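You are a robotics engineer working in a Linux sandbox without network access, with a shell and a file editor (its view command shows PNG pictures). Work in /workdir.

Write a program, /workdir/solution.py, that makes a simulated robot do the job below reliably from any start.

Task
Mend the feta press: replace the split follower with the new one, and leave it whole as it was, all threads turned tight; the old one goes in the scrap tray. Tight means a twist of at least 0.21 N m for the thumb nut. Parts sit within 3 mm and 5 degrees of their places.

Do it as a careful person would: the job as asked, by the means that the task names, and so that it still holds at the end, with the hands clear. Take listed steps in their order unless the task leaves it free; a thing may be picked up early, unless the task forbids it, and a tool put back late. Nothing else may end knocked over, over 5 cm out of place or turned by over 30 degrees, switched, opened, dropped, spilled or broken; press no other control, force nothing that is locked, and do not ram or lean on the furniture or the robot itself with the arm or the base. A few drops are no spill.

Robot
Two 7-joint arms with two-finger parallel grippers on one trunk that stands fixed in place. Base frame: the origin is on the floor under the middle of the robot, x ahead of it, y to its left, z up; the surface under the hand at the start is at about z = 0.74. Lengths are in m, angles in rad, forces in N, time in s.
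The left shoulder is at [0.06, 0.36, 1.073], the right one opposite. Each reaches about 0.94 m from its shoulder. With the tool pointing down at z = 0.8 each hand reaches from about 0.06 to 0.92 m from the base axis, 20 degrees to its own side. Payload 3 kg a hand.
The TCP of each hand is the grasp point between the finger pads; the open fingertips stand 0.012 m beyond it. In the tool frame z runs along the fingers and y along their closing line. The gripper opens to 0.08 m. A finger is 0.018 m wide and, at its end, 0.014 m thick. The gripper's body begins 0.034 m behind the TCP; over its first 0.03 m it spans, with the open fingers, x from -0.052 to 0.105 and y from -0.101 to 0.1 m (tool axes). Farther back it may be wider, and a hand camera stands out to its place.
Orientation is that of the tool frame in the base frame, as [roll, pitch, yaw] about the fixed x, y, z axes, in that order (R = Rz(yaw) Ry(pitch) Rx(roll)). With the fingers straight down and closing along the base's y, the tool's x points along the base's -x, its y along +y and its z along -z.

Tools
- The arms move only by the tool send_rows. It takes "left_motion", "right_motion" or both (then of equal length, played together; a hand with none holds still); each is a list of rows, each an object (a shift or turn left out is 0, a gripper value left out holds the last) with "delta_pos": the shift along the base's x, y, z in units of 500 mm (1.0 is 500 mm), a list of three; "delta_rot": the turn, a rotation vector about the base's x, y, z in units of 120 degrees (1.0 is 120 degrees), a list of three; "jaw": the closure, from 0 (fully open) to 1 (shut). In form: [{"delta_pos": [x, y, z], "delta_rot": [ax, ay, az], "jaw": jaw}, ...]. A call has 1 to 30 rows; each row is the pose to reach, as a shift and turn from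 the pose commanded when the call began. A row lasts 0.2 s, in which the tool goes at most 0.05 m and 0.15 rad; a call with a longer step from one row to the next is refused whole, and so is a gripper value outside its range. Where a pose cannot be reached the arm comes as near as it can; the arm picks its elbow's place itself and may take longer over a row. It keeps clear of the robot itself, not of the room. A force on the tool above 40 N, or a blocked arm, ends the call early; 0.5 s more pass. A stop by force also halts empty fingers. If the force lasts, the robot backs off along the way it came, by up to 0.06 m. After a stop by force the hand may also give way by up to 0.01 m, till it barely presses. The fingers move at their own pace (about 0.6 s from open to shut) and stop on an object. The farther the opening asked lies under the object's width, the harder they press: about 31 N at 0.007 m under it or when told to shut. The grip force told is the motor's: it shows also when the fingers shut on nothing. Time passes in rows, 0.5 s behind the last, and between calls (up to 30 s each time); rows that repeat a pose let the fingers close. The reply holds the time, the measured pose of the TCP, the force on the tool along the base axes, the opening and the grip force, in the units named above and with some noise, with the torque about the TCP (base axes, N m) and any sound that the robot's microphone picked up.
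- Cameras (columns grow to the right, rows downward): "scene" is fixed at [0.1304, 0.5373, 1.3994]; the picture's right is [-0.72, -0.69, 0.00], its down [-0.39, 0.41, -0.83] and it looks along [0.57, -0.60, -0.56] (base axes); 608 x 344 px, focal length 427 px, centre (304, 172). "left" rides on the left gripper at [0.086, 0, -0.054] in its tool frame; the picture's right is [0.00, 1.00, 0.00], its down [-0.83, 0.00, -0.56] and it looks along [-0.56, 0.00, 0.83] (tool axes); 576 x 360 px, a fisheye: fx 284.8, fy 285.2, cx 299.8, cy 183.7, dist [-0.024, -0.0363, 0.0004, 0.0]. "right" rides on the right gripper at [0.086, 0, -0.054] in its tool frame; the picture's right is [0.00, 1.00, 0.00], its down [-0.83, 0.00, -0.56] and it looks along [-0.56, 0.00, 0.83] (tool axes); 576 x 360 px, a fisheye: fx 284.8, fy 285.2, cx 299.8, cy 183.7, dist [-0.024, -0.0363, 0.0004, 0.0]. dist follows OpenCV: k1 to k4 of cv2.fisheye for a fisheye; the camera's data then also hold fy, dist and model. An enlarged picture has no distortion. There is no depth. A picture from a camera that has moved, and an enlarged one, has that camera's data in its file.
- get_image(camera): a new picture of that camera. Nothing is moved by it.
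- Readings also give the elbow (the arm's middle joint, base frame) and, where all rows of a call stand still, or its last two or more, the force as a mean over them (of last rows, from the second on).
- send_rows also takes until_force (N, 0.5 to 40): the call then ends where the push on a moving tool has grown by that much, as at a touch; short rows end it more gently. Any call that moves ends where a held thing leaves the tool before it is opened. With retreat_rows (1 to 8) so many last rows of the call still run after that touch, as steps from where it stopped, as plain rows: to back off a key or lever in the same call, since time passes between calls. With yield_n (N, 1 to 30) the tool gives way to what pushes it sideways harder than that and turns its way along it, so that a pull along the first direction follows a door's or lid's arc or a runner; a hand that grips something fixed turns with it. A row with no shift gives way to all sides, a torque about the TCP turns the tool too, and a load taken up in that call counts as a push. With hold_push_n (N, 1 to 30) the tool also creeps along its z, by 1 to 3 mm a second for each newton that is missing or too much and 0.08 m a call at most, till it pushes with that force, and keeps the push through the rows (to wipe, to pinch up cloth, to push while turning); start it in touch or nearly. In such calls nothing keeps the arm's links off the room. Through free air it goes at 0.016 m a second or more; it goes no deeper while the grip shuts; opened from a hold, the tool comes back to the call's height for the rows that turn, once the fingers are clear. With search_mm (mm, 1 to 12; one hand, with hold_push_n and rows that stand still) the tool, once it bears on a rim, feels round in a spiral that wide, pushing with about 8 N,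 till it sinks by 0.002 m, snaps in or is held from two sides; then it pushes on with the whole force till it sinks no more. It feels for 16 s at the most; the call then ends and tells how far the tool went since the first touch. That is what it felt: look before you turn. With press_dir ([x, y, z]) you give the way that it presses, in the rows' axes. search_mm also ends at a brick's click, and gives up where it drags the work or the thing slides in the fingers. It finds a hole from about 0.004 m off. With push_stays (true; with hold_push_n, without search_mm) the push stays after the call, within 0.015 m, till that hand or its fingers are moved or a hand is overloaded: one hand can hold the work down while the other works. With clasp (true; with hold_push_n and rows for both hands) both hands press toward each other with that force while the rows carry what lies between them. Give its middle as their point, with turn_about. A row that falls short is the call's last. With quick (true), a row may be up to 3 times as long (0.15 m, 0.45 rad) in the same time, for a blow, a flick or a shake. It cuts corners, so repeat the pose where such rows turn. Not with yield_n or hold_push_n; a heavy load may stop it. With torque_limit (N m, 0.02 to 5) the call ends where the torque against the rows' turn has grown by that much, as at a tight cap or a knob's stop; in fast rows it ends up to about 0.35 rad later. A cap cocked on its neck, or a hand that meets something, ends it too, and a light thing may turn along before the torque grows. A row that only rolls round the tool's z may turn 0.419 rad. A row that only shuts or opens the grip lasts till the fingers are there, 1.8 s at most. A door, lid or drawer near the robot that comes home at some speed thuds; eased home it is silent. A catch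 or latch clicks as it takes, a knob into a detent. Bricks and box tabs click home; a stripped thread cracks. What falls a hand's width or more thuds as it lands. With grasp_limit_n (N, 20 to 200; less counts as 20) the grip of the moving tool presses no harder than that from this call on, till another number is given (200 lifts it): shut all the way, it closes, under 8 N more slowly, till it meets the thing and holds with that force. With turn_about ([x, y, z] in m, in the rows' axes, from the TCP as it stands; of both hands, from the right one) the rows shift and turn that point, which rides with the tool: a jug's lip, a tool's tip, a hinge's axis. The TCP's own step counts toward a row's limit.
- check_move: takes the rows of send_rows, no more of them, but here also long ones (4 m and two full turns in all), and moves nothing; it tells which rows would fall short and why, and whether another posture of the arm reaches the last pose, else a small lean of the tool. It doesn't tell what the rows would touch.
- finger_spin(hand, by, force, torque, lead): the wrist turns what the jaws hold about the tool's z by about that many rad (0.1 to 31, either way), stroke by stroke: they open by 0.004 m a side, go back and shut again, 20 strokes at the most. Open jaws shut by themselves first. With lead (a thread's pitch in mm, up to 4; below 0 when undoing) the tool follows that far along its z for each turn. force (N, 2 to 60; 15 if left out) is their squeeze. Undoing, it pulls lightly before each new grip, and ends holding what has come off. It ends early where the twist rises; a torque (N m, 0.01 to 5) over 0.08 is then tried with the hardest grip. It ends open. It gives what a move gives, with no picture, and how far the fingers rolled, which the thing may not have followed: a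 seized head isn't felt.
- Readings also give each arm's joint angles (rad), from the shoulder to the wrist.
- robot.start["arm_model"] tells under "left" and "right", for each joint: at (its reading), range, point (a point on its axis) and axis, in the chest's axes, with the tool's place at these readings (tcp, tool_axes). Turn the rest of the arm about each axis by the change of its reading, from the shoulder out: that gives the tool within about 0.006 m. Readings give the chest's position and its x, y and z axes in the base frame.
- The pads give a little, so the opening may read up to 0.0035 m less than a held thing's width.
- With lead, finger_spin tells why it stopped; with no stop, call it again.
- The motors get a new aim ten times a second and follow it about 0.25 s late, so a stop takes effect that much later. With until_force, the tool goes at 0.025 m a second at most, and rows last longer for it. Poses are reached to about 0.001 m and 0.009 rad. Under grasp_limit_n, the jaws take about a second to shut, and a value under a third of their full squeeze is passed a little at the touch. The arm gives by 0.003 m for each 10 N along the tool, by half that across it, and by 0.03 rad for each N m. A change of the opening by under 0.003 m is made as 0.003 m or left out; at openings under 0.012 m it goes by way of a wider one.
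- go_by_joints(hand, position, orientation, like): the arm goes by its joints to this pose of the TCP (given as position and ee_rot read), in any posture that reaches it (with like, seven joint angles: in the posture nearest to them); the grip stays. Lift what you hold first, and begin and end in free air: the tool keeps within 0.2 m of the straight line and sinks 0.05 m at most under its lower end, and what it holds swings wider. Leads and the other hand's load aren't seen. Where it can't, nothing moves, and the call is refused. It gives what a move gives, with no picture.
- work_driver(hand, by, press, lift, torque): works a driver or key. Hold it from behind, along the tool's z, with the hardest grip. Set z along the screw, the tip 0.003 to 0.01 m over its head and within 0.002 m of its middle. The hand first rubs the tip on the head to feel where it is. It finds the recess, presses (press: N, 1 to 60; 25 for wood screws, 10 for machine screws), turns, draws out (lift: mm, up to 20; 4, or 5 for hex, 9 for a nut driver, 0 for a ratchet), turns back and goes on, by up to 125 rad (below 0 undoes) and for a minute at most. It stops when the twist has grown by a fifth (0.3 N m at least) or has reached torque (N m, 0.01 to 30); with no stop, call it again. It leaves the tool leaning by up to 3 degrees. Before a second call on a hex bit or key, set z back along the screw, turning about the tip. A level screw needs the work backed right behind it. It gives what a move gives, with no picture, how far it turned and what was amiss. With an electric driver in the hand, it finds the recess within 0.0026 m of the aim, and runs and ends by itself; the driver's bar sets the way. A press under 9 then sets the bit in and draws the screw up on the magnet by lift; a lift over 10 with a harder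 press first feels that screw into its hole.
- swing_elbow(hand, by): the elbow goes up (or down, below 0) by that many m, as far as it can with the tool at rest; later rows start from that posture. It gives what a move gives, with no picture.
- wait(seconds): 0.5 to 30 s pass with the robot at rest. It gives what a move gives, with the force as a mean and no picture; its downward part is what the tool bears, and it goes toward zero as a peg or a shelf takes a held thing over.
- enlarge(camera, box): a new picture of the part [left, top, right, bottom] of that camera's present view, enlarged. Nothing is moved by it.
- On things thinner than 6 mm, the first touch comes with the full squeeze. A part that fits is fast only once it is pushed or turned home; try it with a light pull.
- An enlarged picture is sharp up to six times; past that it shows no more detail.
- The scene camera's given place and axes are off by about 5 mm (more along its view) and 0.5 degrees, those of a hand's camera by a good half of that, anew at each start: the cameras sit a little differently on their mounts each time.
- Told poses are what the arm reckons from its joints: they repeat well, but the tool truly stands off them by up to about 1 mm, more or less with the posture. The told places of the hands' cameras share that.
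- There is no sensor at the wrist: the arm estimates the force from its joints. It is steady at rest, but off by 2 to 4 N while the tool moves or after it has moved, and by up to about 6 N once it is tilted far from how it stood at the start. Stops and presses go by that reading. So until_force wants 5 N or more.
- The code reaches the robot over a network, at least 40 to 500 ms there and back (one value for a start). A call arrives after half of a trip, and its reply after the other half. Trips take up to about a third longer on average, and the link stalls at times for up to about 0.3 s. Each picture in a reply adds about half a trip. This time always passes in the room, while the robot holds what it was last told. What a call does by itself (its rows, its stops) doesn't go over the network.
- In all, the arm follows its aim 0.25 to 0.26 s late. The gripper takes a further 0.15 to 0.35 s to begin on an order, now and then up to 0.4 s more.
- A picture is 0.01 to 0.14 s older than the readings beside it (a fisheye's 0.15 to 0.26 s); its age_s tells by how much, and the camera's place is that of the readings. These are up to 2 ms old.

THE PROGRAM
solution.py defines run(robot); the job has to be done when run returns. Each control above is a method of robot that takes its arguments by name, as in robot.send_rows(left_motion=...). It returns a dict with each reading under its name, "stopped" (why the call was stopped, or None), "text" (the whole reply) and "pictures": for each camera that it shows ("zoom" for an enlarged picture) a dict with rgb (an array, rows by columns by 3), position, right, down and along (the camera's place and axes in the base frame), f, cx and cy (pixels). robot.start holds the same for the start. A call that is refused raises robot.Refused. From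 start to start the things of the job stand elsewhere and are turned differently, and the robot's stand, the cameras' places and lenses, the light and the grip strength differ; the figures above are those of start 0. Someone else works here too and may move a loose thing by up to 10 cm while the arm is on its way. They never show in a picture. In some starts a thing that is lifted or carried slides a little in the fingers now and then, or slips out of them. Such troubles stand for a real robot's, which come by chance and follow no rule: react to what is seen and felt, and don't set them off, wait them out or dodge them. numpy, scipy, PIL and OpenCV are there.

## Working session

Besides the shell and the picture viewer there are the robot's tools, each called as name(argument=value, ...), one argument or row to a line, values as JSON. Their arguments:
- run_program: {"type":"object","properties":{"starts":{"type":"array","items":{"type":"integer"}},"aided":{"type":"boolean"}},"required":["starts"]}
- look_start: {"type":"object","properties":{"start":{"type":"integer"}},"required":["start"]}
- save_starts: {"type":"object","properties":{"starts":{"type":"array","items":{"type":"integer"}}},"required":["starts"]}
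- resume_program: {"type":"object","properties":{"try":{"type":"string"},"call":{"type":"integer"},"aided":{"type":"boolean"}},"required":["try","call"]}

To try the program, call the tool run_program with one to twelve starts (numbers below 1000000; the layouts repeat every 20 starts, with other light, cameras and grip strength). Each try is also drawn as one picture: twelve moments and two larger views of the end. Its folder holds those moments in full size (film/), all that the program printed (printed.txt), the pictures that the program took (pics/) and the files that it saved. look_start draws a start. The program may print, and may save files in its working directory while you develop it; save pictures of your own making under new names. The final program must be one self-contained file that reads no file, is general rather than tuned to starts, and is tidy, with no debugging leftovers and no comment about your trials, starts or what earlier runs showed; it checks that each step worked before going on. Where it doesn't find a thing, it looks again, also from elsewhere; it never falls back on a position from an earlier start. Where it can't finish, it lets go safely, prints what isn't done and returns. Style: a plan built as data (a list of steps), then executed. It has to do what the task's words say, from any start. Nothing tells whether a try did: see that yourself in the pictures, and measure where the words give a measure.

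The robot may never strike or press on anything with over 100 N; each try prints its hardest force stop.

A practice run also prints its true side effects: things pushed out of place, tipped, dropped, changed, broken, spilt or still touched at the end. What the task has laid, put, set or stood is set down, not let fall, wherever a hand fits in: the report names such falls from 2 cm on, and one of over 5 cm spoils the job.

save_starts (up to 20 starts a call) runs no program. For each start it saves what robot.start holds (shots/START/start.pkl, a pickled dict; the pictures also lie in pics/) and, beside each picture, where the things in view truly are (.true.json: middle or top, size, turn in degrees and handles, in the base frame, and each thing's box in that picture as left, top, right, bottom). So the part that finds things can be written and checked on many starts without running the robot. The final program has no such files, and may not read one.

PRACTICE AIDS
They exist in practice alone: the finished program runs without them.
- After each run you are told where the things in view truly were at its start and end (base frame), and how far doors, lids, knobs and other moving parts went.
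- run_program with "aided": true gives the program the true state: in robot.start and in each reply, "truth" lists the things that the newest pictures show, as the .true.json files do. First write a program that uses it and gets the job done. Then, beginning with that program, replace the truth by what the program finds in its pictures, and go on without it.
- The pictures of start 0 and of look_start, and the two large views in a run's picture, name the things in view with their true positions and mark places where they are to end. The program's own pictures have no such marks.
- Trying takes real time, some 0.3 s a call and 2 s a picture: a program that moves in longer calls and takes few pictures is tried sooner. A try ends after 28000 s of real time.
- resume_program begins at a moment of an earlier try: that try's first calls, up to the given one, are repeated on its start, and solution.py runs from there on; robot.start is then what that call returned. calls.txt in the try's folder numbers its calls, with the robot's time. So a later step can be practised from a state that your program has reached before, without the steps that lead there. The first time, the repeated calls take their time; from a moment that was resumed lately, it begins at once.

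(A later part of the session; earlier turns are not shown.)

```bash
cd /workdir && ls && ls src runs && wc -l src/* && cat build.sh
```

```text
aided1.py
aided2.py
build.sh
chaos.py
chaos_fixed.py
clean.py
dev.py
e1.py
e2.py
e3.py
e4.py
e5.py
exp1.py
f1.py
fake.py
head1.py
lib.py
m.py
mont.py
mounts.pkl
o1.txt
o2.txt
off.py
pics
pl.sh
runs
shots
solution.py
src
src_v1
src_v2
src_v3
src_v4
src_v5
start0
sub.py
t1.py
t10.py
t11.py
t12.py
t13.py
t14.py
t15.py
t16.py
t17.py
t18.py
t19.py
t2.py
t20.py
t21.py
t22.py
t3.py
t4.py
t5.py
t6.py
t7.py
t8.py
t8b.py
t9.py
tab.py
v
vis.py
runs:
002_start0
003_start0
004_start0
005_start0
006_start0
007_start1
008_start12
008_start15
008_start18
008_start2
009_start1
009_start12
009_start15
009_start18
009_start2
009_start3
010_start12
010_start15
010_start18
010_start2
010_start4
010_start5
010_start6
010_start7
011_start1
011_start12
011_start15
011_start2
012_start0
012_start1
012_start10
012_start11
012_start13
012_start14
012_start16
012_start17
012_start19
012_start3
012_start8
012_start9
013_start0
013_start1
013_start10
013_start17
013_start19
013_start3
013_start8
013_start9
014_start22
014_start24
014_start25
014_start26
014_start27
014_start32
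014_start33
014_start35
014_start38
014_start40
014_start41
014_start43
015_start41
016_start100
016_start101
016_start102
016_start103
016_start104
016_start105
016_start106
016_start107
016_start108
016_start109
017_start110
017_start111
017_start112
017_start113
017_start114
017_start115
017_start116
017_start117
017_start118
017_start119
017_start120
017_start121

src:
a_head.py
b_shapes.py
c_models.py
d_vision.py
e_arm.py
f_scene.py
g_job.py
h_plan.py
   77 src/a_head.py
  129 src/b_shapes.py
   51 src/c_models.py
  142 src/d_vision.py
  216 src/e_arm.py
  228 src/f_scene.py
  595 src/g_job.py
   57 src/h_plan.py
 1495 total
cd /workdir; cat src/[a-h]_*.py > clean.py; if [ "$1" = clean ]; then cp clean.py solution.py; else cat clean.py dev.py > solution.py; fi; python3 -c "import solution" && python3 -m pyflakes clean.py 2>/dev/null; wc -l solution.py
```

```bash
cd /workdir && cat src/a_head.py src/b_shapes.py src/c_models.py src/d_vision.py
```

```text
"""Mend the feta press: swap its split follower for the new one and put it together again.

Parts are found by fitting the outlines of simple solid models to the edges in the hand
cameras' pictures. The job is the list PLAN at the end of this file; every step checks its result.
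Lengths are in m, except in the part models, which are written in mm.
"""
from dataclasses import dataclass, field, replace
from functools import cached_property

import cv2
import numpy as np
from scipy.spatial.transform import Rotation

cv2.setNumThreads(1)

MM = 0.001
UP = np.array([0.0, 0.0, 1.0])


class Trouble(Exception):
    """A step did not work out; it may be tried again."""


def turn(yaw):
    return Rotation.from_rotvec(yaw * UP).as_matrix()


def rotvec(matrix):
    return Rotation.from_matrix(matrix).as_rotvec()


def spin(vector):
    return Rotation.from_rotvec(vector).as_matrix()


def wrap(angle, period=2 * np.pi):
    return (angle + period / 2) % period - period / 2


def gap(a, b):
    """Level distance between two points."""
    return float(np.hypot(a[0] - b[0], a[1] - b[1]))


def at_height(point, z):
    return np.array([point[0], point[1], z])


def grid(*ticks):
    return np.stack(np.meshgrid(*ticks), -1).reshape(-1, len(ticks))


@dataclass
class Pose:
    p: np.ndarray
    R: np.ndarray = field(default_factory=lambda: np.eye(3))

    def __call__(self, points):
        return np.asarray(points) @ self.R.T + self.p

    def __mul__(self, other):
        return Pose(self(other.p), self.R @ other.R)

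    def inverse(self):
        return Pose(-self.R.T @ self.p, self.R.T)

    def shifted(self, by):
        return Pose(self.p + by, self.R)

    @property
    def yaw(self):
        return float(np.arctan2(self.R[1, 0], self.R[0, 0]))

    @property
    def tilt(self):
        return float(np.arccos(np.clip(self.R[2, 2], -1, 1)))


# ---------------------------------------------------------------- models of the things

@dataclass
class Solid:
    """An upright cylinder (half is its radius) or box (half is a pair), in m; hollow if it has a wall."""
    centre: np.ndarray
    half: object
    z0: float
    z1: float
    drawn: bool = True
    wall: float = 0.0

    def blocks(self, points, eye, slack):
        """Which of the points this solid hides from the eye."""
        start = points - [*self.centre, 0.0]
        ray = eye - points
        ray = np.where(np.abs(ray) < 1e-9, 1e-9, ray)
        spans = [np.array([self.z0 + slack - start[:, 2], self.z1 - slack - start[:, 2]]) / ray[:, 2]]
        if np.isscalar(self.half):
            a = (ray[:, :2] ** 2).sum(1)
            b = (ray[:, :2] * start[:, :2]).sum(1)
            c = (start[:, :2] ** 2).sum(1) - (self.half - slack) ** 2
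            root = np.sqrt(np.maximum(b * b - a * c, 0))
            spans.append(np.array([-b - root, -b + root]) / a)
        else:
            for k in (0, 1):
                half = self.half[k] - slack
                spans.append(np.array([-half - start[:, k], half - start[:, k]]) / ray[:, k])
        enter = np.max([s.min(0) for s in spans], 0)
        leave = np.min([s.max(0) for s in spans], 0)
        hidden = np.minimum(leave, 1) > np.maximum(enter, 0)
        if self.wall:
            at_rim = points + ray * spans[0][1][:, None]
            hidden &= np.maximum(self.outside(points), self.outside(at_rim)) > -self.wall
        return hidden

    def outside(self, points):
        """Level distances of the points from the solid's footprint, below 0 inside it."""
        offset = np.abs(points[:, :2] - self.centre)
        return np.hypot(*offset.T) - self.half if np.isscalar(self.half) else (offset - self.half).max(1)

    def clearance(self, points):
        """How far the points pass beside the solid when they come down from above."""
        outside = self.outside(points[points[:, 2] < self.z1 + MM])
        return (np.maximum(outside, -outside - self.wall) if self.wall else outside).min(initial=1.0)

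    def swallows(self, points, depth):
        """Does any of the points lie so deep within the solid, or within its hollow?"""
        level = points[(points[:, 2] > self.z0) & (points[:, 2] < self.z1 - depth)]
        return self.outside(level).min(initial=1.0) < -depth

    def edges(self, eye, step):
        """Points and tangents along the edges and, for a cylinder, its two flanks as the eye sees them."""
        x, y = self.centre
        if np.isscalar(self.half):
            lines = [circle(x, y, z, self.half, step) for z in (self.z0, self.z1)]
            bearing = np.arctan2(eye[1] - y, eye[0] - x)
            spread = np.arccos(min(1.0, self.half / max(gap(eye, self.centre), 1e-9)))
            feet = [(x + self.half * np.cos(a), y + self.half * np.sin(a))
                    for a in (bearing - spread, bearing + spread)]
        else:
            feet = [(x + i * self.half[0], y + j * self.half[1]) for i, j in ((1, 1), (1, -1), (-1, -1), (-1, 1))]
            lines = [segment((*feet[k - 1], z), (*feet[k], z), step) for k in range(4) for z in (self.z0, self.z1)]
        return lines + [segment((*foot, self.z0), (*foot, self.z1), step) for foot in feet]


def circle(x, y, z, radius, step):
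    angles = np.linspace(0, 2 * np.pi, max(16, int(2 * np.pi * radius / step)), endpoint=False)
    cos, sin, zero = np.cos(angles), np.sin(angles), 0 * angles
    return np.c_[x + radius * cos, y + radius * sin, z + zero], np.c_[-sin, cos, zero]


def segment(a, b, step):
    a, b = np.array(a), np.array(b)
    length = np.linalg.norm(b - a)
    count = max(1, int(length / step))
    share = (np.arange(count)[:, None] + 0.5) / count
    return a + share * (b - a), np.tile((b - a) / length, (count, 1))


def cylinder(radius, z0, z1, y=0.0, drawn=True, wall=0.0):
    return Solid(np.array([0.0, y]) * MM, radius * MM, z0 * MM, z1 * MM, drawn, wall * MM)


def box(length, width, z0, z1, y=0.0, wall=0.0):
    return Solid(np.array([0.0, y]) * MM, (length / 2 * MM, width / 2 * MM), z0 * MM, z1 * MM, True, wall * MM)


@dataclass
class Shape:
    """Solids, and rings (x, y, z, radius in mm) drawn on their faces; step is the outline's grain."""
    solids: list
    rings: list = field(default_factory=list)
    step: float = 1.5 * MM

    @cached_property
    def points(self):
        """Points along the solids' edges, and halfway from there to their middles."""
        points = []
        for solid in self.solids:
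            edges = np.vstack([line[0] for line in solid.edges(UP, 5 * MM)])
            points += [edges, (edges + [*solid.centre, (solid.z0 + solid.z1) / 2]) / 2]
        return np.vstack(points)

    def outline(self, pose, eye, screens=(), coarse=1.0):
        """The edge points that the eye sees, with their tangents; screens are (shape, pose) in the way."""
        own_eye, step = pose.inverse()(eye), self.step * coarse
        lines = [line for solid in self.solids if solid.drawn for line in solid.edges(own_eye, step)]
        lines += [circle(*(np.array(ring) * MM), step / 2) for ring in self.rings]
        points, tangents = (np.vstack(column) for column in zip(*lines))
        seen = ~self.hides(points, own_eye, 0.15 * MM)
        points, tangents = pose(points[seen]), tangents[seen] @ pose.R.T
        for shape, place in screens:
            seen = ~shape.hides(place.inverse()(points), place.inverse()(eye), 0.15 * MM)
            points, tangents = points[seen], tangents[seen]
        return points, tangents

    def hides(self, points, eye, slack):
        return np.any([solid.blocks(points, eye, slack) for solid in self.solids], 0)

    def depth(self, rotation):
        """How far the shape reaches below its origin when it is turned so."""
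        return max(0.0, -(self.points @ rotation[2]).min())

    def solids_at(self, offset):
        return [replace(solid, centre=solid.centre + offset[:2], z0=solid.z0 + offset[2], z1=solid.z1 + offset[2])
                for solid in self.solids]


@dataclass(eq=False)
class Kind:
    """A sort of thing.

    period: the turn after which it looks the same, 0 if it is round. grip: the TCP's height over its foot.
    tips: the angles from upright at which it may come to rest after a fall.
    """
    shape: Shape
    height: float
    period: float = 0.0
    width: float = 0.0
    grip: float = 0.0
    tips: tuple = ()

    @property
    def grain(self):
        """The step of a search for it in a wide picture."""
        return 1.4 * self.shape.step

    @property
    def small(self):
        """A picture tells how far off a large thing is; a small one is taken to lie on the ground."""
        return self.shape.step < 2 * MM

    def resting(self, point, rotation):
        """Its pose when it rests, turned so, with its middle over this point of the ground."""
        return Pose(point - at_height(rotation[:, 2] * self.height / 2, -self.shape.depth(rotation)), rotation)

    def attitudes(self):
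        """The ways in which it may lie other than upright."""
        return [turn(yaw) @ spin([0, tip, 0]) for tip in self.tips
                for yaw in np.linspace(0, 2 * np.pi, 1 if tip == np.pi else 16 if self.small else 24, endpoint=False)]


STUD_SPAN = 75
NUT = Kind(Shape([cylinder(15.9, 6.3, 15), cylinder(9, 0, 6.3), cylinder(14.6, 15, 15.9, drawn=False)],
                 [(0, 0, 16, 4.33), (0, 0, 16, 14.9), (0, 0, 0, 4.33)]),
           16 * MM, width=31 * MM, grip=14 * MM, tips=(0.95, np.pi / 2, np.pi))
SPACER = Kind(Shape([cylinder(11, 0.6, 19.6)], [(0, 0, 20, 4.6), (0, 0, 0, 4.6)]),
              20 * MM, width=22 * MM, grip=16 * MM, tips=(np.pi / 2,))
BAR = Kind(Shape([box(31.6, 196, 0, 16)], [(0, STUD_SPAN, 16, 5), (0, -STUD_SPAN, 16, 5)], 3 * MM),
           16 * MM, np.pi, width=32 * MM, grip=17 * MM)
FOLLOWER = Kind(Shape([cylinder(43.5, 1.5, 28.6), cylinder(14.8, 28.6, 88.8)], step=3 * MM),
                90 * MM, width=30 * MM, grip=78 * MM, tips=(0.6, np.pi / 2, 2.05))
HOOP = Kind(Shape([cylinder(47.9, 8, 60, wall=3.3)]), 60 * MM)
STUD = Kind(Shape([cylinder(4, -10, -1.5), cylinder(2.9, -1.5, -0.1, drawn=False)], [(0, 0, 0, 2.95)], 0.8 * MM), 0.0)
BASE = Kind(Shape([box(130, 200, 0, 20), cylinder(3.8, 26, 157, y=STUD_SPAN), cylinder(3.8, 26, 157, y=-STUD_SPAN)],
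                  step=4 * MM), 158 * MM, np.pi)
TRAY = Kind(Shape([box(138, 138, 0, 24.5, wall=5)], step=4 * MM), 25 * MM, np.pi / 2)
BOARD = Kind(Shape([box(260, 700, 0, 9), box(244, 684, 8.5, 9.1)], step=7 * MM), 9 * MM, np.pi)

# ---------------------------------------------------------------- seeing

@dataclass
class Fit:
    """support: the share of the outline that lies on edges. all_round: the same, in its worst direction."""
    pose: Pose
    support: float = 0.0
    all_round: float = 0.0

    def score(self):
        return self.support + self.all_round


def all_round(scores, normals):
    """The mean score of those outline points that face the way in which the scores are worst."""
    angles = np.arange(8) * np.pi / 8
    facing = (normals @ [np.cos(angles), np.sin(angles)]) ** 8
    return (scores @ facing / (facing.sum(0) + 0.02 * len(normals))).min(-1)


class View:
    """A picture with its camera; mount is the camera's shift and turn from where it is said to be."""

    def __init__(self, picture, mount=np.zeros(6)):
        self.picture = picture
        said = Pose(np.array(picture["position"]), np.array([picture[k] for k in ("right", "down", "along")]).T)
        self.camera = said * Pose(mount[:3], spin(mount[3:]))
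        self.eye = self.camera.p
        self.slopes = {}

    def project(self, points):
        lens = self.picture
        x, y, z = np.moveaxis((points - self.eye) @ self.camera.R, -1, 0)
        if lens.get("model") == "fisheye":
            off_axis = np.maximum(np.hypot(x, y), 1e-9)
            angle = np.minimum(np.arctan2(off_axis, z), 1.4)
            scale = angle * (1 + np.polyval([*lens["dist"][::-1], 0], angle * angle)) / off_axis
        else:
            scale = 1 / np.maximum(z, 1e-3)
        return np.stack([lens["cx"] + lens["f"] * x * scale, lens["cy"] + lens.get("fy", lens["f"]) * y * scale], -1)

    def pixel_size(self, point):
        own = self.camera.inverse()(point)
        return (np.linalg.norm(own) if self.picture.get("model") == "fisheye" else own[2]) / self.picture["f"]

    def inside(self, pixels, margin=3):
        height, width = self.picture["rgb"].shape[:2]
        return np.all((pixels > margin) & (pixels < [width - 1 - margin, height - 1 - margin]), -1)

    def edge_field(self, blur):
        """Per pixel: the colour gradient's structure tensor as (trace, xx - yy, 2 xy)."""
        blur = round(float(blur), 1)
        if blur not in self.slopes:
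            lab = cv2.cvtColor(self.picture["rgb"].astype(np.float32) / 255, cv2.COLOR_RGB2Lab)
            lab = cv2.GaussianBlur(lab * np.float32([1.0, 1.5, 1.5]), (0, 0), blur)
            gx, gy = (cv2.Sobel(lab, cv2.CV_32F, i, 1 - i, scale=np.hypot(blur, 1.2) / 8) for i in (1, 0))
            xx, yy, xy = (gx * gx).sum(2), (gy * gy).sum(2), (gx * gy).sum(2)
            self.slopes[blur] = np.dstack([xx + yy, xx - yy, 2 * xy])
        return self.slopes[blur]

    def sample(self, blur, pixels, normals):
        """Squared edge strength at the pixels: in all, and its excess along the normals over that across."""
        pixels = pixels.astype(np.float32)
        values = cv2.remap(self.edge_field(blur), pixels[..., 0], pixels[..., 1], cv2.INTER_LINEAR)
        nx, ny = normals[..., 0], normals[..., 1]
        return values[..., 0], values[..., 1] * (nx * nx - ny * ny) + values[..., 2] * 2 * nx * ny

    def warmth(self, shape, pose):
        """How much redder than blue the picture is within the shape's first solid."""
        solid = shape.solids[0]
        across = np.linspace(-0.6, 0.6, 5) * np.min(solid.half)
        pixels = self.project(pose(grid(across, across, np.linspace(solid.z0, solid.z1, 5)[1:-1])))
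        colours = cv2.remap(self.picture["rgb"], pixels[None].astype(np.float32), None, cv2.INTER_NEAREST)[0] + 1.0
        return np.median((colours[:, 0] - colours[:, 2]) / colours.sum(1))

    def trace(self, points, tangents):
        pixels = self.project(points)
        along = self.project(points + 0.1 * MM * tangents) - pixels
        along /= np.maximum(np.linalg.norm(along, axis=-1, keepdims=True), 1e-9)
        return pixels, along[..., ::-1] * [1, -1]

    def search(self, shape, guesses, reach, grain, screens=(), axes=np.eye(3)[:2], keep=3):
        """The best matches of the outline on a grid that reaches so far round each guess, along two axes."""
        reach = np.broadcast_to(reach, 2)
        cells = np.ceil(reach / 0.03).astype(int)
        halves = reach / cells
        shifts = grid(*(np.linspace(-half, half, 2 * int(np.ceil(half / grain)) + 1) for half in halves)) @ axes
        middles = grid(*((2 * np.arange(n) + 1 - n) * half for n, half in zip(cells, halves))) @ axes
        blur = max(1.0, round(0.6 * grain / self.pixel_size(guesses[0].p)))
        found = []
        for guess in guesses:
            whole = len(shape.outline(guess, self.eye, coarse=2.5)[0])
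            for middle in middles:
                pose = guess.shifted(middle)
                points, tangents = shape.outline(pose, self.eye, screens, coarse=2.5)
                pixels, normals = self.trace(points, tangents)
                if self.inside(pixels).sum() < 0.25 * whole:
                    continue
                energy, excess = self.sample(blur, self.project(points + shifts[:, None]), normals)
                scores = excess / (energy + 4.0)
                match = (scores.mean(1) + all_round(scores, normals)) * min(1.0, len(points) / (0.7 * whole))
                found.append((match.max(), pose.shifted(shifts[match.argmax()])))
        return [pose for _, pose in sorted(found, key=lambda item: -item[0])[:keep]]

    def refine(self, shape, pose, freedom, slack, screens=(), axes=np.eye(3)):
        """Draw the outline onto the nearest edges. freedom: how far shifts and turns along axes may go."""
        freedom = np.array(freedom, float)
        free = freedom > 0
        blur = 1.0 if self.picture.get("model") == "fisheye" else 1.5
        first = max(2.5, slack / self.pixel_size(pose.p))
        moved = np.zeros(free.sum())
        for reach in [*np.geomspace(first, 2.5, 5), 2.5]:
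            points, tangents = shape.outline(pose, self.eye, screens)
            pixels, normals = self.trace(points, tangents)
            seen = self.inside(pixels)
            if seen.sum() < max(12, 0.4 * len(seen)):
                return Fit(pose)
            points, pixels, normals = points[seen], pixels[seen], normals[seen]
            offsets = np.linspace(-reach - 1, reach + 1, 8 * int(reach) + 9)
            energy, excess = self.sample(blur, pixels[:, None] + offsets[:, None] * normals[:, None], normals[:, None])
            strength = np.sqrt(np.maximum(excess, 0))
            peaks = np.zeros(strength.shape)
            peaks[:, 1:-1] = (strength[:, 1:-1] >= strength[:, :-2]) & (strength[:, 1:-1] > strength[:, 2:])
            clear = peaks * np.maximum(excess, 0) / (energy + 2.0)
            best = (clear * strength ** 0.3 * np.exp(-0.5 * (offsets / reach) ** 2)).argmax(1)
            miss, trust = offsets[best], clear[np.arange(len(best)), best]
            moves = [np.tile(a, (len(points), 1)) for a in axes] + [np.cross(a, points - pose.p) for a in axes]
            slope = np.stack([((self.project(points + 1e-4 * m) - pixels) * normals).sum(1) / 1e-4
                              for m, used in zip(moves, free) if used], 1)
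            stiff, step = 1 / freedom[free] ** 2, np.zeros(free.sum())
            for _ in range(5):
                weight = 0.1 * trust / (1 + ((miss - slope @ step) / (0.45 * reach)) ** 2) ** 2
                step = np.linalg.solve(slope.T @ (weight[:, None] * slope) + np.diag(stiff),
                                       slope.T @ (weight * miss) - stiff * moved)
            moved += step
            change = np.zeros(6)
            change[free] = step
            pose = Pose(pose.p + change[:3] @ axes, spin(change[3:] @ axes) @ pose.R)
        on_edge = trust * (np.abs(miss - slope @ step) < 2.5)
        in_sight = len(points) / len(shape.outline(pose, self.eye)[0])
        return Fit(pose, on_edge.mean(), all_round(on_edge, normals) * min(1.0, in_sight / 0.7))
```

```bash
cd /workdir && cat src/e_arm.py src/f_scene.py
```

```text
# ---------------------------------------------------------------- moving

FULL_OPENING = 0.08
FINGERTIP = 0.012
REACH = 0.765
ACROSS = 0.45


def down(yaw=0.0, lean=0.0):
    """The tool pointing down. At yaw 0 its camera is on the robot's side; a lean raises the camera."""
    return turn(yaw) @ np.diag([-1.0, 1.0, -1.0]) @ spin([0, lean, 0])


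def heading(tool):
    return wrap(tool.yaw + np.pi)


def hand_shape(opening):
    """Fingers and palm in the tool's frame, as they stand in the camera's way."""
    half = opening / 2 / MM
    return Shape([box(20, 16, -10, 12.5, y=side * (half + 7.5)) for side in (1, -1)]
                 + [box(24, 30, -40, -10, y=side * (half + 16)) for side in (1, -1)]
                 + [box(66, 202, -64, -34)])


def hand_points(opening):
    """Points on the fingers, the palm and the wrist, in the tool's frame."""
    half = opening / 2 / MM
    finger = np.vstack([grid([-9, 0, 9], half + np.array([0, 7, 14]), [12]),
                        grid([-11, 0, 11], half + np.array([8, 18, 28]), [-12])])
    return MM * np.vstack([finger, finger * [1, -1, 1],
                           grid(np.linspace(-33, 33, 9), np.linspace(-101, 101, 26), [-34, -64]),
                           grid(np.linspace(-52, 105, 21), np.linspace(-30, 30, 8), [-34, -64]),
                           grid(np.linspace(-55, 55, 8), np.linspace(-55, 55, 8), [-110, -160])])


class Arm:
    """One arm with its camera.

    aim: the pose last commanded. grip: the held thing's pose in the tool. strained: its posture has hindered it.
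    """

    def __init__(self, robot, hand):
        self.robot, self.hand, self.reply = robot, hand, robot.start
        self.side = 1 if hand == "left" else -1
        model = robot.start["arm_model"][hand]
        self.shoulder = np.array(model["point"][0])
        self.wrist_middle = np.mean(model["range"][6])
        self.aim = self.tool
        self.lens = robot.start["pictures"][hand]
        self.camera = self.tool.inverse() * View(self.lens).camera
        self.mount = np.zeros(6)
        self.held = self.grip = None
        self.strained = False

    def read(self, name):
        return np.array(self.reply[f"{self.hand}_{name}"])

    @property
    def tool(self):
        return Pose(self.read("position"), Rotation.from_euler("xyz", self.read("ee_rot")).as_matrix())

    @property
    def opening(self):
        return float(self.read("grip_width"))

    @property
    def yaw(self):
        return heading(self.aim)

    @property
    def middle_yaw(self):
        """The yaw at which the wrist joint stands in the middle of its range."""
        return self.yaw + self.side * (self.wrist_middle - self.read("joint angles")[6])

    def stretch(self, point):
        """How far the arm has to reach for the point; a way across the trunk to the other arm counts for more."""
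        return gap(self.shoulder, point) + 5 * max(0.0, -self.side * point[1] - ACROSS * point[0])

    def within_reach(self, point):
        """The point, drawn away from the trunk and the other arm, and toward the shoulder if it lies too far out."""
        x = max(point[0], 0.28)
        point = np.array([x, self.side * max(self.side * point[1], -ACROSS * x), point[2]])
        out = at_height(point - self.shoulder, 0)
        return point - out * max(0.0, 1 - REACH / np.linalg.norm(out))

    def send(self, steps, opening=None, **options):
        """One call: first the fingers, then the (shift, turn) steps from the aim. Returns why it fell short."""
        rows = [] if opening is None else [{"jaw": float(np.clip(1 - opening / FULL_OPENING, 0, 1))}]
        rows += [{"delta_pos": (shift / 0.5).tolist(), "delta_rot": (swing / np.radians(120)).tolist()}
                 for shift, swing in steps]
        self.reply = self.robot.send_rows(**{f"{self.hand}_motion": rows}, **options)
        if steps:
            self.aim = Pose(self.aim.p + steps[-1][0], spin(steps[-1][1]) @ self.aim.R)
        stopped = self.reply["stopped"]
        if not stopped and np.linalg.norm(self.tool.p - self.aim.p) > 8 * MM:
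            stopped, self.strained = "the hand fell short of its aim", True
        if stopped:
            self.aim = self.tool
        self.feel_load()
        return stopped

    def feel_load(self):
        """Note it if the held thing is gone."""
        if self.held and self.opening < 8 * MM:
            thing, self.held = self.held, None
            thing.pose, thing.astray = self.tool * self.grip, True
            raise Trouble(f"the {thing.name} has slipped from the {self.hand} hand")

    def go(self, target, opening=None, step=0.04, **options):
        """Move straight to the target, turning the way that the wrist joint allows."""
        start = self.aim
        change = target.R @ start.R.T
        twist = np.arctan2(change[1, 0] - change[0, 1], change[0, 0] + change[1, 1])
        spare = self.middle_yaw - self.yaw
        twist = spare + wrap(twist - spare)
        shift, swing = target.p - start.p, rotvec(change @ turn(-twist))
        count = int(np.ceil(max(1, np.linalg.norm(shift) / step, (abs(twist) + np.linalg.norm(swing)) / 0.14)))
        path = [Pose(start.p + share * shift, spin(share * swing) @ turn(share * twist) @ start.R)
                for share in np.arange(1, count + 1) / count]
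        for first in range(0, count, 22):
            steps = [(pose.p - self.aim.p, rotvec(pose.R @ self.aim.R.T)) for pose in path[first:first + 22]]
            steps += steps[-1:] * (first + 22 >= count)
            stopped = self.send(steps, None if first else opening, **options)
            if stopped:
                return stopped
        if np.linalg.norm(self.tool.p - self.aim.p) > 2 * MM:
            self.aim = self.tool
        return None

    def move(self, target, opening=None, **options):
        """As go, where nothing ought to be met."""
        stopped = self.go(target, opening, **options)
        if stopped:
            raise Trouble(f"the {self.hand} hand was stopped: {stopped}")

    def unwind(self, target):
        """Go to the target by the joints, into a posture like that at the start."""
        self.reply = self.robot.go_by_joints(hand=self.hand, position=target.p.tolist(),
                                             orientation=Rotation.from_matrix(target.R).as_euler("xyz").tolist(),
                                             like=list(self.robot.start[f"{self.hand}_joint angles"]))
        self.aim, self.strained = self.tool, False
        self.feel_load()

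    def rise(self, by, **options):
        self.move(self.aim.shifted(by * UP), **options)

    def settle(self, target, tolerance=0.4 * MM):
        """Move to the target and trim away what the joints' readings show to be left."""
        for _ in range(3):
            self.move(target)
            miss, skew = self.tool.p - target.p, rotvec(self.tool.R @ target.R.T)
            if np.hypot(*miss[:2]) < tolerance and np.linalg.norm(skew) < 0.012:
                return
            self.aim = Pose(target.p + 0.7 * miss, spin(0.7 * skew) @ target.R)
        self.aim = target

    def roll(self, by, rise=0.0, opening=None, rate=0.4, **options):
        """Turn about the tool's own axis, anticlockwise as seen from above."""
        count = int(np.ceil(abs(by) / rate)) or 1
        axis = -self.aim.R[:, 2]
        return self.send([(share * rise * axis, share * by * axis) for share in np.arange(1, count + 1) / count],
                         opening, **options)

    def fingers(self, opening, **options):
        self.send([], opening, **options)

    def pause(self):
        self.reply = self.robot.wait(seconds=0.5)
        self.feel_load()

    def steady(self, name):
        """The upright part of the force or the torque, with the arm at rest."""
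        readings = []
        for _ in range(3):
            self.pause()
            readings.append(self.read(name)[2])
        return float(np.mean(readings))

    def look(self):
        return View(self.robot.get_image(camera=self.hand)["pictures"][self.hand], self.mount)

    def look_closely(self, points, margin):
        """An enlarged view of the points and so much round them, or None if they are out of sight."""
        camera = self.tool * self.camera
        axes = dict(zip(("right", "down", "along"), camera.R.T))
        wide = View({**self.lens, "position": camera.p, **axes}, self.mount)
        pixels, border = wide.project(points), margin / wide.pixel_size(points.mean(0))
        low, high = pixels.min(0) - border, pixels.max(0) + border
        middle, half = (low + high) / 2, max(40, (high - low).max() / 2)
        size = wide.picture["rgb"].shape[1::-1]
        low, high = np.maximum(middle - half, 0), np.minimum(middle + half, size)
        if (high - low).min() < 40:
            return None
        reply = self.robot.enlarge(camera=self.hand, box=[int(edge) for edge in (*low, *high)])
        return View(reply["pictures"]["zoom"], self.mount)

    def calibrate(self, views, points, height):
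        """Correct the camera's mount from views of one point of known height, seen at these places."""
        rows, misses = [], []
        for view, point in zip(views, points):
            ray = (point - view.eye) / np.linalg.norm(point - view.eye)
            weight = (np.eye(3) - np.outer(ray, ray)) / (0.25 * MM) + np.outer(ray, ray) / MM
            swing = np.cross(np.eye(3), view.camera.inverse()(point)).T
            rows.append(weight @ np.c_[view.camera.R, view.camera.R @ swing, -np.eye(3)])
            misses.append(-weight @ point)
        prior = np.diag([1 / 0.003] * 3 + [1 / 0.005] * 3 + [0, 0, 1 / 0.0003])
        matrix = np.vstack([*rows, prior])
        wanted = np.concatenate([*misses, prior @ np.r_[-self.mount, 0, 0, height]])
        solution = np.linalg.lstsq(matrix, wanted, rcond=None)[0]
        if np.abs(matrix @ solution - wanted).max() > 8:
            raise Trouble(f"the {self.hand} camera's views do not agree")
        self.mount = self.mount + solution[:6]
        return solution[6:]


# ---------------------------------------------------------------- what is known of the things

TABLE = 0.74
SIDES = {"left": 1, "right": -1}
PLATE = 20 * MM
THREAD_LENGTH = 7 * MM
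TOPPLED = 0.3
GOOD_FIT = 0.5
ROUND_FIT = 0.28
SURE_SCORE = 1.0
FLAT = [0.02, 0.02, 0, 0, 0, 0.2]
FREE = [0.01, 0.01, 0.004, 0.04, 0.04, 0.1]
FALLEN = [0.02, 0.02, 0.001, 0.04, 0.04, 0.3]
TUMBLED = [0.02, 0.02, 0.02, 0.3, 0.3, 0.3]
IN_HAND = [0.006, 0.002, 0.006, 0.01, 0.1, 0.02]


@dataclass(eq=False)
class Thing:
    """One thing of the job.

    seat: its place on the press's base. berth: how far to the press's left it is set aside.
    astray: it has fallen or toppled, and has not been stood up again.
    warmth: its colour when it was last measured.
    summit: for a nut, how high over its seat it was seen before it was screwed down.
    """
    name: str
    kind: Kind
    seat: np.ndarray = None
    seated: bool = False
    berth: float = 0.0
    pose: Pose = None
    astray: bool = False
    warmth: float = None
    summit: float = 0.0

    @property
    def middle(self):
        return self.pose(self.kind.height / 2 * UP)

    @property
    def tumbled(self):
        """It is large enough to lie propped on other things, at any height and tilt."""
        return self.astray and not self.kind.small


class Scene:
    def __init__(self):
        def part(name, kind, y, z, **more):
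            return Thing(name, kind, np.array([0.0, y, z]) * MM, **{"seated": True, **more})

        self.board, self.base, self.tray = Thing("board", BOARD), Thing("press", BASE), Thing("scrap tray", TRAY)
        self.hoop = part("hoop", HOOP, 0, 20)
        self.studs = {name: part(f"{name} stud", STUD, side * STUD_SPAN, 158) for name, side in SIDES.items()}
        parts = [part("split follower", FOLLOWER, 0, 20, berth=0.3),
                 part("new follower", FOLLOWER, 0, 20, berth=-0.3, seated=False),
                 part("crossbar", BAR, 0, 110)]
        for name, side in SIDES.items():
            parts += [part(f"{name} spacer", SPACER, side * STUD_SPAN, 126, berth=side * 0.16),
                      part(f"{name} nut", NUT, side * STUD_SPAN, 146, berth=side * 0.24)]
        self.parts = {thing.name: thing for thing in parts}

    @property
    def assembled(self):
        return [thing for thing in (self.hoop, *self.parts.values()) if thing.seated]

    @property
    def top(self):
        """The height that a hand or its load must clear to pass over the press."""
        return TABLE + BOARD.height + BASE.height + NUT.height

    def seat_of(self, thing):
        return self.base.pose * Pose(thing.seat)

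    def landing_of(self, thing):
        """Where the part comes to rest on the press: a follower in the hoop, a nut at the top of its thread."""
        if thing.kind is FOLLOWER:
            return self.hoop.pose
        return self.seat_of(thing).shifted(THREAD_LENGTH * (thing.kind is NUT) * UP)

    def sits(self, thing):
        """Does the part stand straight in its place on the press?"""
        miss = thing.pose.p - self.landing_of(thing).p
        return np.hypot(*miss[:2]) < 6 * MM and miss[2] < 2.5 * MM and thing.pose.tilt < 0.08

    def put(self, thing, pose):
        """Note where a thing is; the press and what sits on it go together."""
        if thing.seated and thing.kind in (STUD, NUT) and gap(pose.p, self.seat_of(thing).p) > 3 * MM:
            self.put(self.base, self.base.pose.shifted(at_height(pose.p - self.seat_of(thing).p, 0)))
        if thing is self.base:
            pose = Pose(pose.p, turn(wrap(pose.yaw, np.pi)))
            for part in (*self.assembled, *self.studs.values()):
                height = pose(part.seat)[2] if part.pose is None else part.pose.p[2]
                part.pose = Pose(at_height(pose(part.seat), height), pose.R)
        thing.pose = pose

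    def shape_of(self, thing):
        if thing is not self.base:
            return thing.kind.shape
        solids = [solid for part in self.assembled for solid in part.kind.shape.solids_at(part.seat)]
        return replace(BASE.shape, solids=BASE.shape.solids + solids)

    def others(self, thing):
        """Everything of known place that stands above the board, but for this thing."""
        own = [thing, *(self.assembled if thing is self.base else ())]
        return [other for other in (self.base, self.hoop, self.tray, *self.parts.values())
                if other.pose is not None and other not in own]

    def screens(self, arm, thing):
        if arm.held:
            arm.held.pose = arm.tool * arm.grip
        return [(hand_shape(arm.opening), arm.tool)] + [
            (other.kind.shape, other.pose) for other in self.others(thing) if other is not self.tray]

    def clearance(self, points, thing):
        return min(solid.clearance(other.pose.inverse()(points))
                   for other in (self.board, *self.others(thing)) for solid in other.kind.shape.solids)

    def possible(self, thing, pose):
        """Could the thing lie so? It cannot reach into the table or another thing, nor lie flat in the hoop."""
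        points = pose(thing.kind.shape.points)
        hollow = [self.tray] + [self.hoop] * (pose.tilt < 1.0)
        return points[:, 2].min() > TABLE - 0.012 and not any(
            solid.swallows(other.pose.inverse()(points), 6 * MM)
            for other in self.others(thing) if other not in hollow for solid in other.kind.shape.solids)

    def could_be(self, thing, view, fit):
        """Is this match good enough, in outline, colour and place, to be the thing lying somewhere unknown?"""
        return (fit.all_round > ROUND_FIT and (thing.kind.small or self.possible(thing, fit.pose))
                and (thing.warmth is None or abs(view.warmth(thing.kind.shape, fit.pose) - thing.warmth) < 0.11))

    def floor(self, point, thing):
        """The height on which a loose thing rests at this point."""
        if thing is self.board:
            return TABLE
        for ground, thickness in ((self.base, PLATE), (self.tray, 4 * MM), (self.board, BOARD.height)):
            if ground.pose is not None and ground is not thing and (ground is self.board or thing.seat is not None):
                if ground.kind.shape.solids[0].outside(ground.pose.inverse()(point[None]))[0] < 0:
                    return ground.pose.p[2] + thickness
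        return TABLE

    def grounded(self, thing, pose, eye):
        """The pose slid along the line of sight until the thing stands on something."""
        ray = pose(thing.kind.height / 2 * UP) - eye
        lowest = pose.p[2] - thing.kind.shape.depth(pose.R)
        return pose.shifted(ray * (self.floor(pose.p, thing) - lowest) / ray[2])

    def perches(self, thing):
        """Places on the press where a fallen thing may lie: the middle of each, and how far it reaches."""
        levels = [(PLATE, 0.09)] * thing.astray + [(PLATE + HOOP.height, 0.06), (BASE.height, 0.03)] * thing.tumbled
        return [(self.base.pose(level * UP), span) for level, span in levels]

    def seek(self, arm, thing, centre, reach, yaw=0.0, spread=np.pi):
        """Search a wide picture round the centre, and check the likely places in an enlarged one."""
        view, kind = arm.look(), thing.kind
        shape, screens = self.shape_of(thing), self.screens(arm, thing)
        size = max(np.max(solid.half) for solid in shape.solids)
        spread = min(spread, kind.period / 2)
        yaws = yaw + np.linspace(-spread, spread, 2 * int(np.ceil(spread * size / (2.5 * kind.grain))) + 1)
        rotations = [turn(angle) for angle in yaws] + kind.attitudes() * thing.astray
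        grounds = [(at_height(centre, TABLE + BOARD.height / 2), reach)] + self.perches(thing)
        poses = [pose for ground, span in grounds
                 for pose in view.search(shape, [kind.resting(ground, rotation) for rotation in rotations], span,
                                         kind.grain, screens, keep=6 + 30 * thing.astray)]
        if thing.tumbled:
            fits = [view.refine(shape, pose, TUMBLED, 2 * kind.grain, screens) for pose in poses]
        else:
            fits = [view.refine(shape, self.grounded(thing, pose, view.eye), FLAT, 1.5 * kind.grain, screens)
                    for pose in poses]
        tried = [other.pose.p for other in self.others(thing) if thing.name in self.parts and other.name in self.parts]
        for fit in sorted(fits, key=Fit.score, reverse=True):
            likely = self.could_be(thing, view, fit) if thing.astray else fit.support > GOOD_FIT
            if likely and all(gap(fit.pose.p, point) > 0.02 for point in tried):
                tried.append(fit.pose.p)
                if (self.identify if thing.astray else self.gauge)(arm, thing, fit.pose):
                    return True
        return False

    def measure(self, arm, thing, guesses, freedom, reach, axes=np.eye(3), plane=(0, 1)):
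        """Fit the thing in an enlarged picture, within reach of the guesses. Returns view and fit, or None."""
        shape, screens = self.shape_of(thing), self.screens(arm, thing)
        view = arm.look_closely(shape.outline(guesses[0], arm.tool(arm.camera.p), coarse=2.5)[0], reach + 2 * MM)
        if view is None:
            return None
        grain = min(0.7 * shape.step, 2 * MM)
        likely = view.search(shape, guesses, reach, grain, screens, axes[list(plane)], keep=2 + len(guesses) // 2)
        fits = [view.refine(shape, pose, freedom, 2 * grain, screens, axes) for pose in likely]
        fit = max(fits, key=Fit.score, default=None)
        return (view, fit) if fit and fit.support > GOOD_FIT else None

    def gauge(self, arm, thing, guess=None, reach=0.012):
        """Measure a standing thing near where it is thought to be, and note its pose."""
        guess = guess or thing.pose
        level = guess.R if guess.tilt > (0.06 if thing.tumbled else TOPPLED) else turn(guess.yaw)
        guesses = [Pose(guess.p, turn(skew) @ level) for skew in ([0, -0.04, 0.04] if thing.kind.period else [0])]
        loose = thing.name in self.parts and not (thing.seated and thing.kind is FOLLOWER)
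        seen = self.measure(arm, thing, guesses, FREE if loose else FLAT, reach)
        if seen is None:
            return False
        self.put(thing, seen[1].pose)
        if loose and not thing.astray:
            thing.warmth = seen[0].warmth(thing.kind.shape, thing.pose)
        return True

    def identify(self, arm, thing, guess):
        """Measure a fallen thing, whichever way up it may lie, and note its pose."""
        kind, middle = thing.kind, guess(thing.kind.height / 2 * UP)
        ground = at_height(middle, self.floor(middle, thing))
        guesses = [kind.resting(ground, rotation) for rotation in (turn(guess.yaw), *kind.attitudes())]
        seen = self.measure(arm, thing, *((guesses, FALLEN) if kind.small else ([guess], TUMBLED)), 0.015)
        if seen is None or not self.could_be(thing, *seen) or not (kind.small or seen[1].score() > SURE_SCORE):
            return False
        self.put(thing, seen[1].pose)
        return True

    def gauge_held(self, arm):
        """Measure how the held thing sits between the fingers."""
        tool = arm.tool
        for leans, reach in (([0], 0.004), ([0, -0.1, 0.1, -0.2, 0.2, -0.35, 0.35], 0.015)):
            guesses = [tool * Pose(np.zeros(3), spin([0, lean, 0])) * arm.grip for lean in leans]
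            seen = self.measure(arm, arm.held, guesses, IN_HAND, reach, tool.R.T, (0, 2))
            if seen:
                arm.held.pose, arm.grip = seen[1].pose, tool.inverse() * seen[1].pose
                arm.held.warmth = arm.held.warmth or seen[0].warmth(arm.held.kind.shape, seen[1].pose)
                return True
        return False
```

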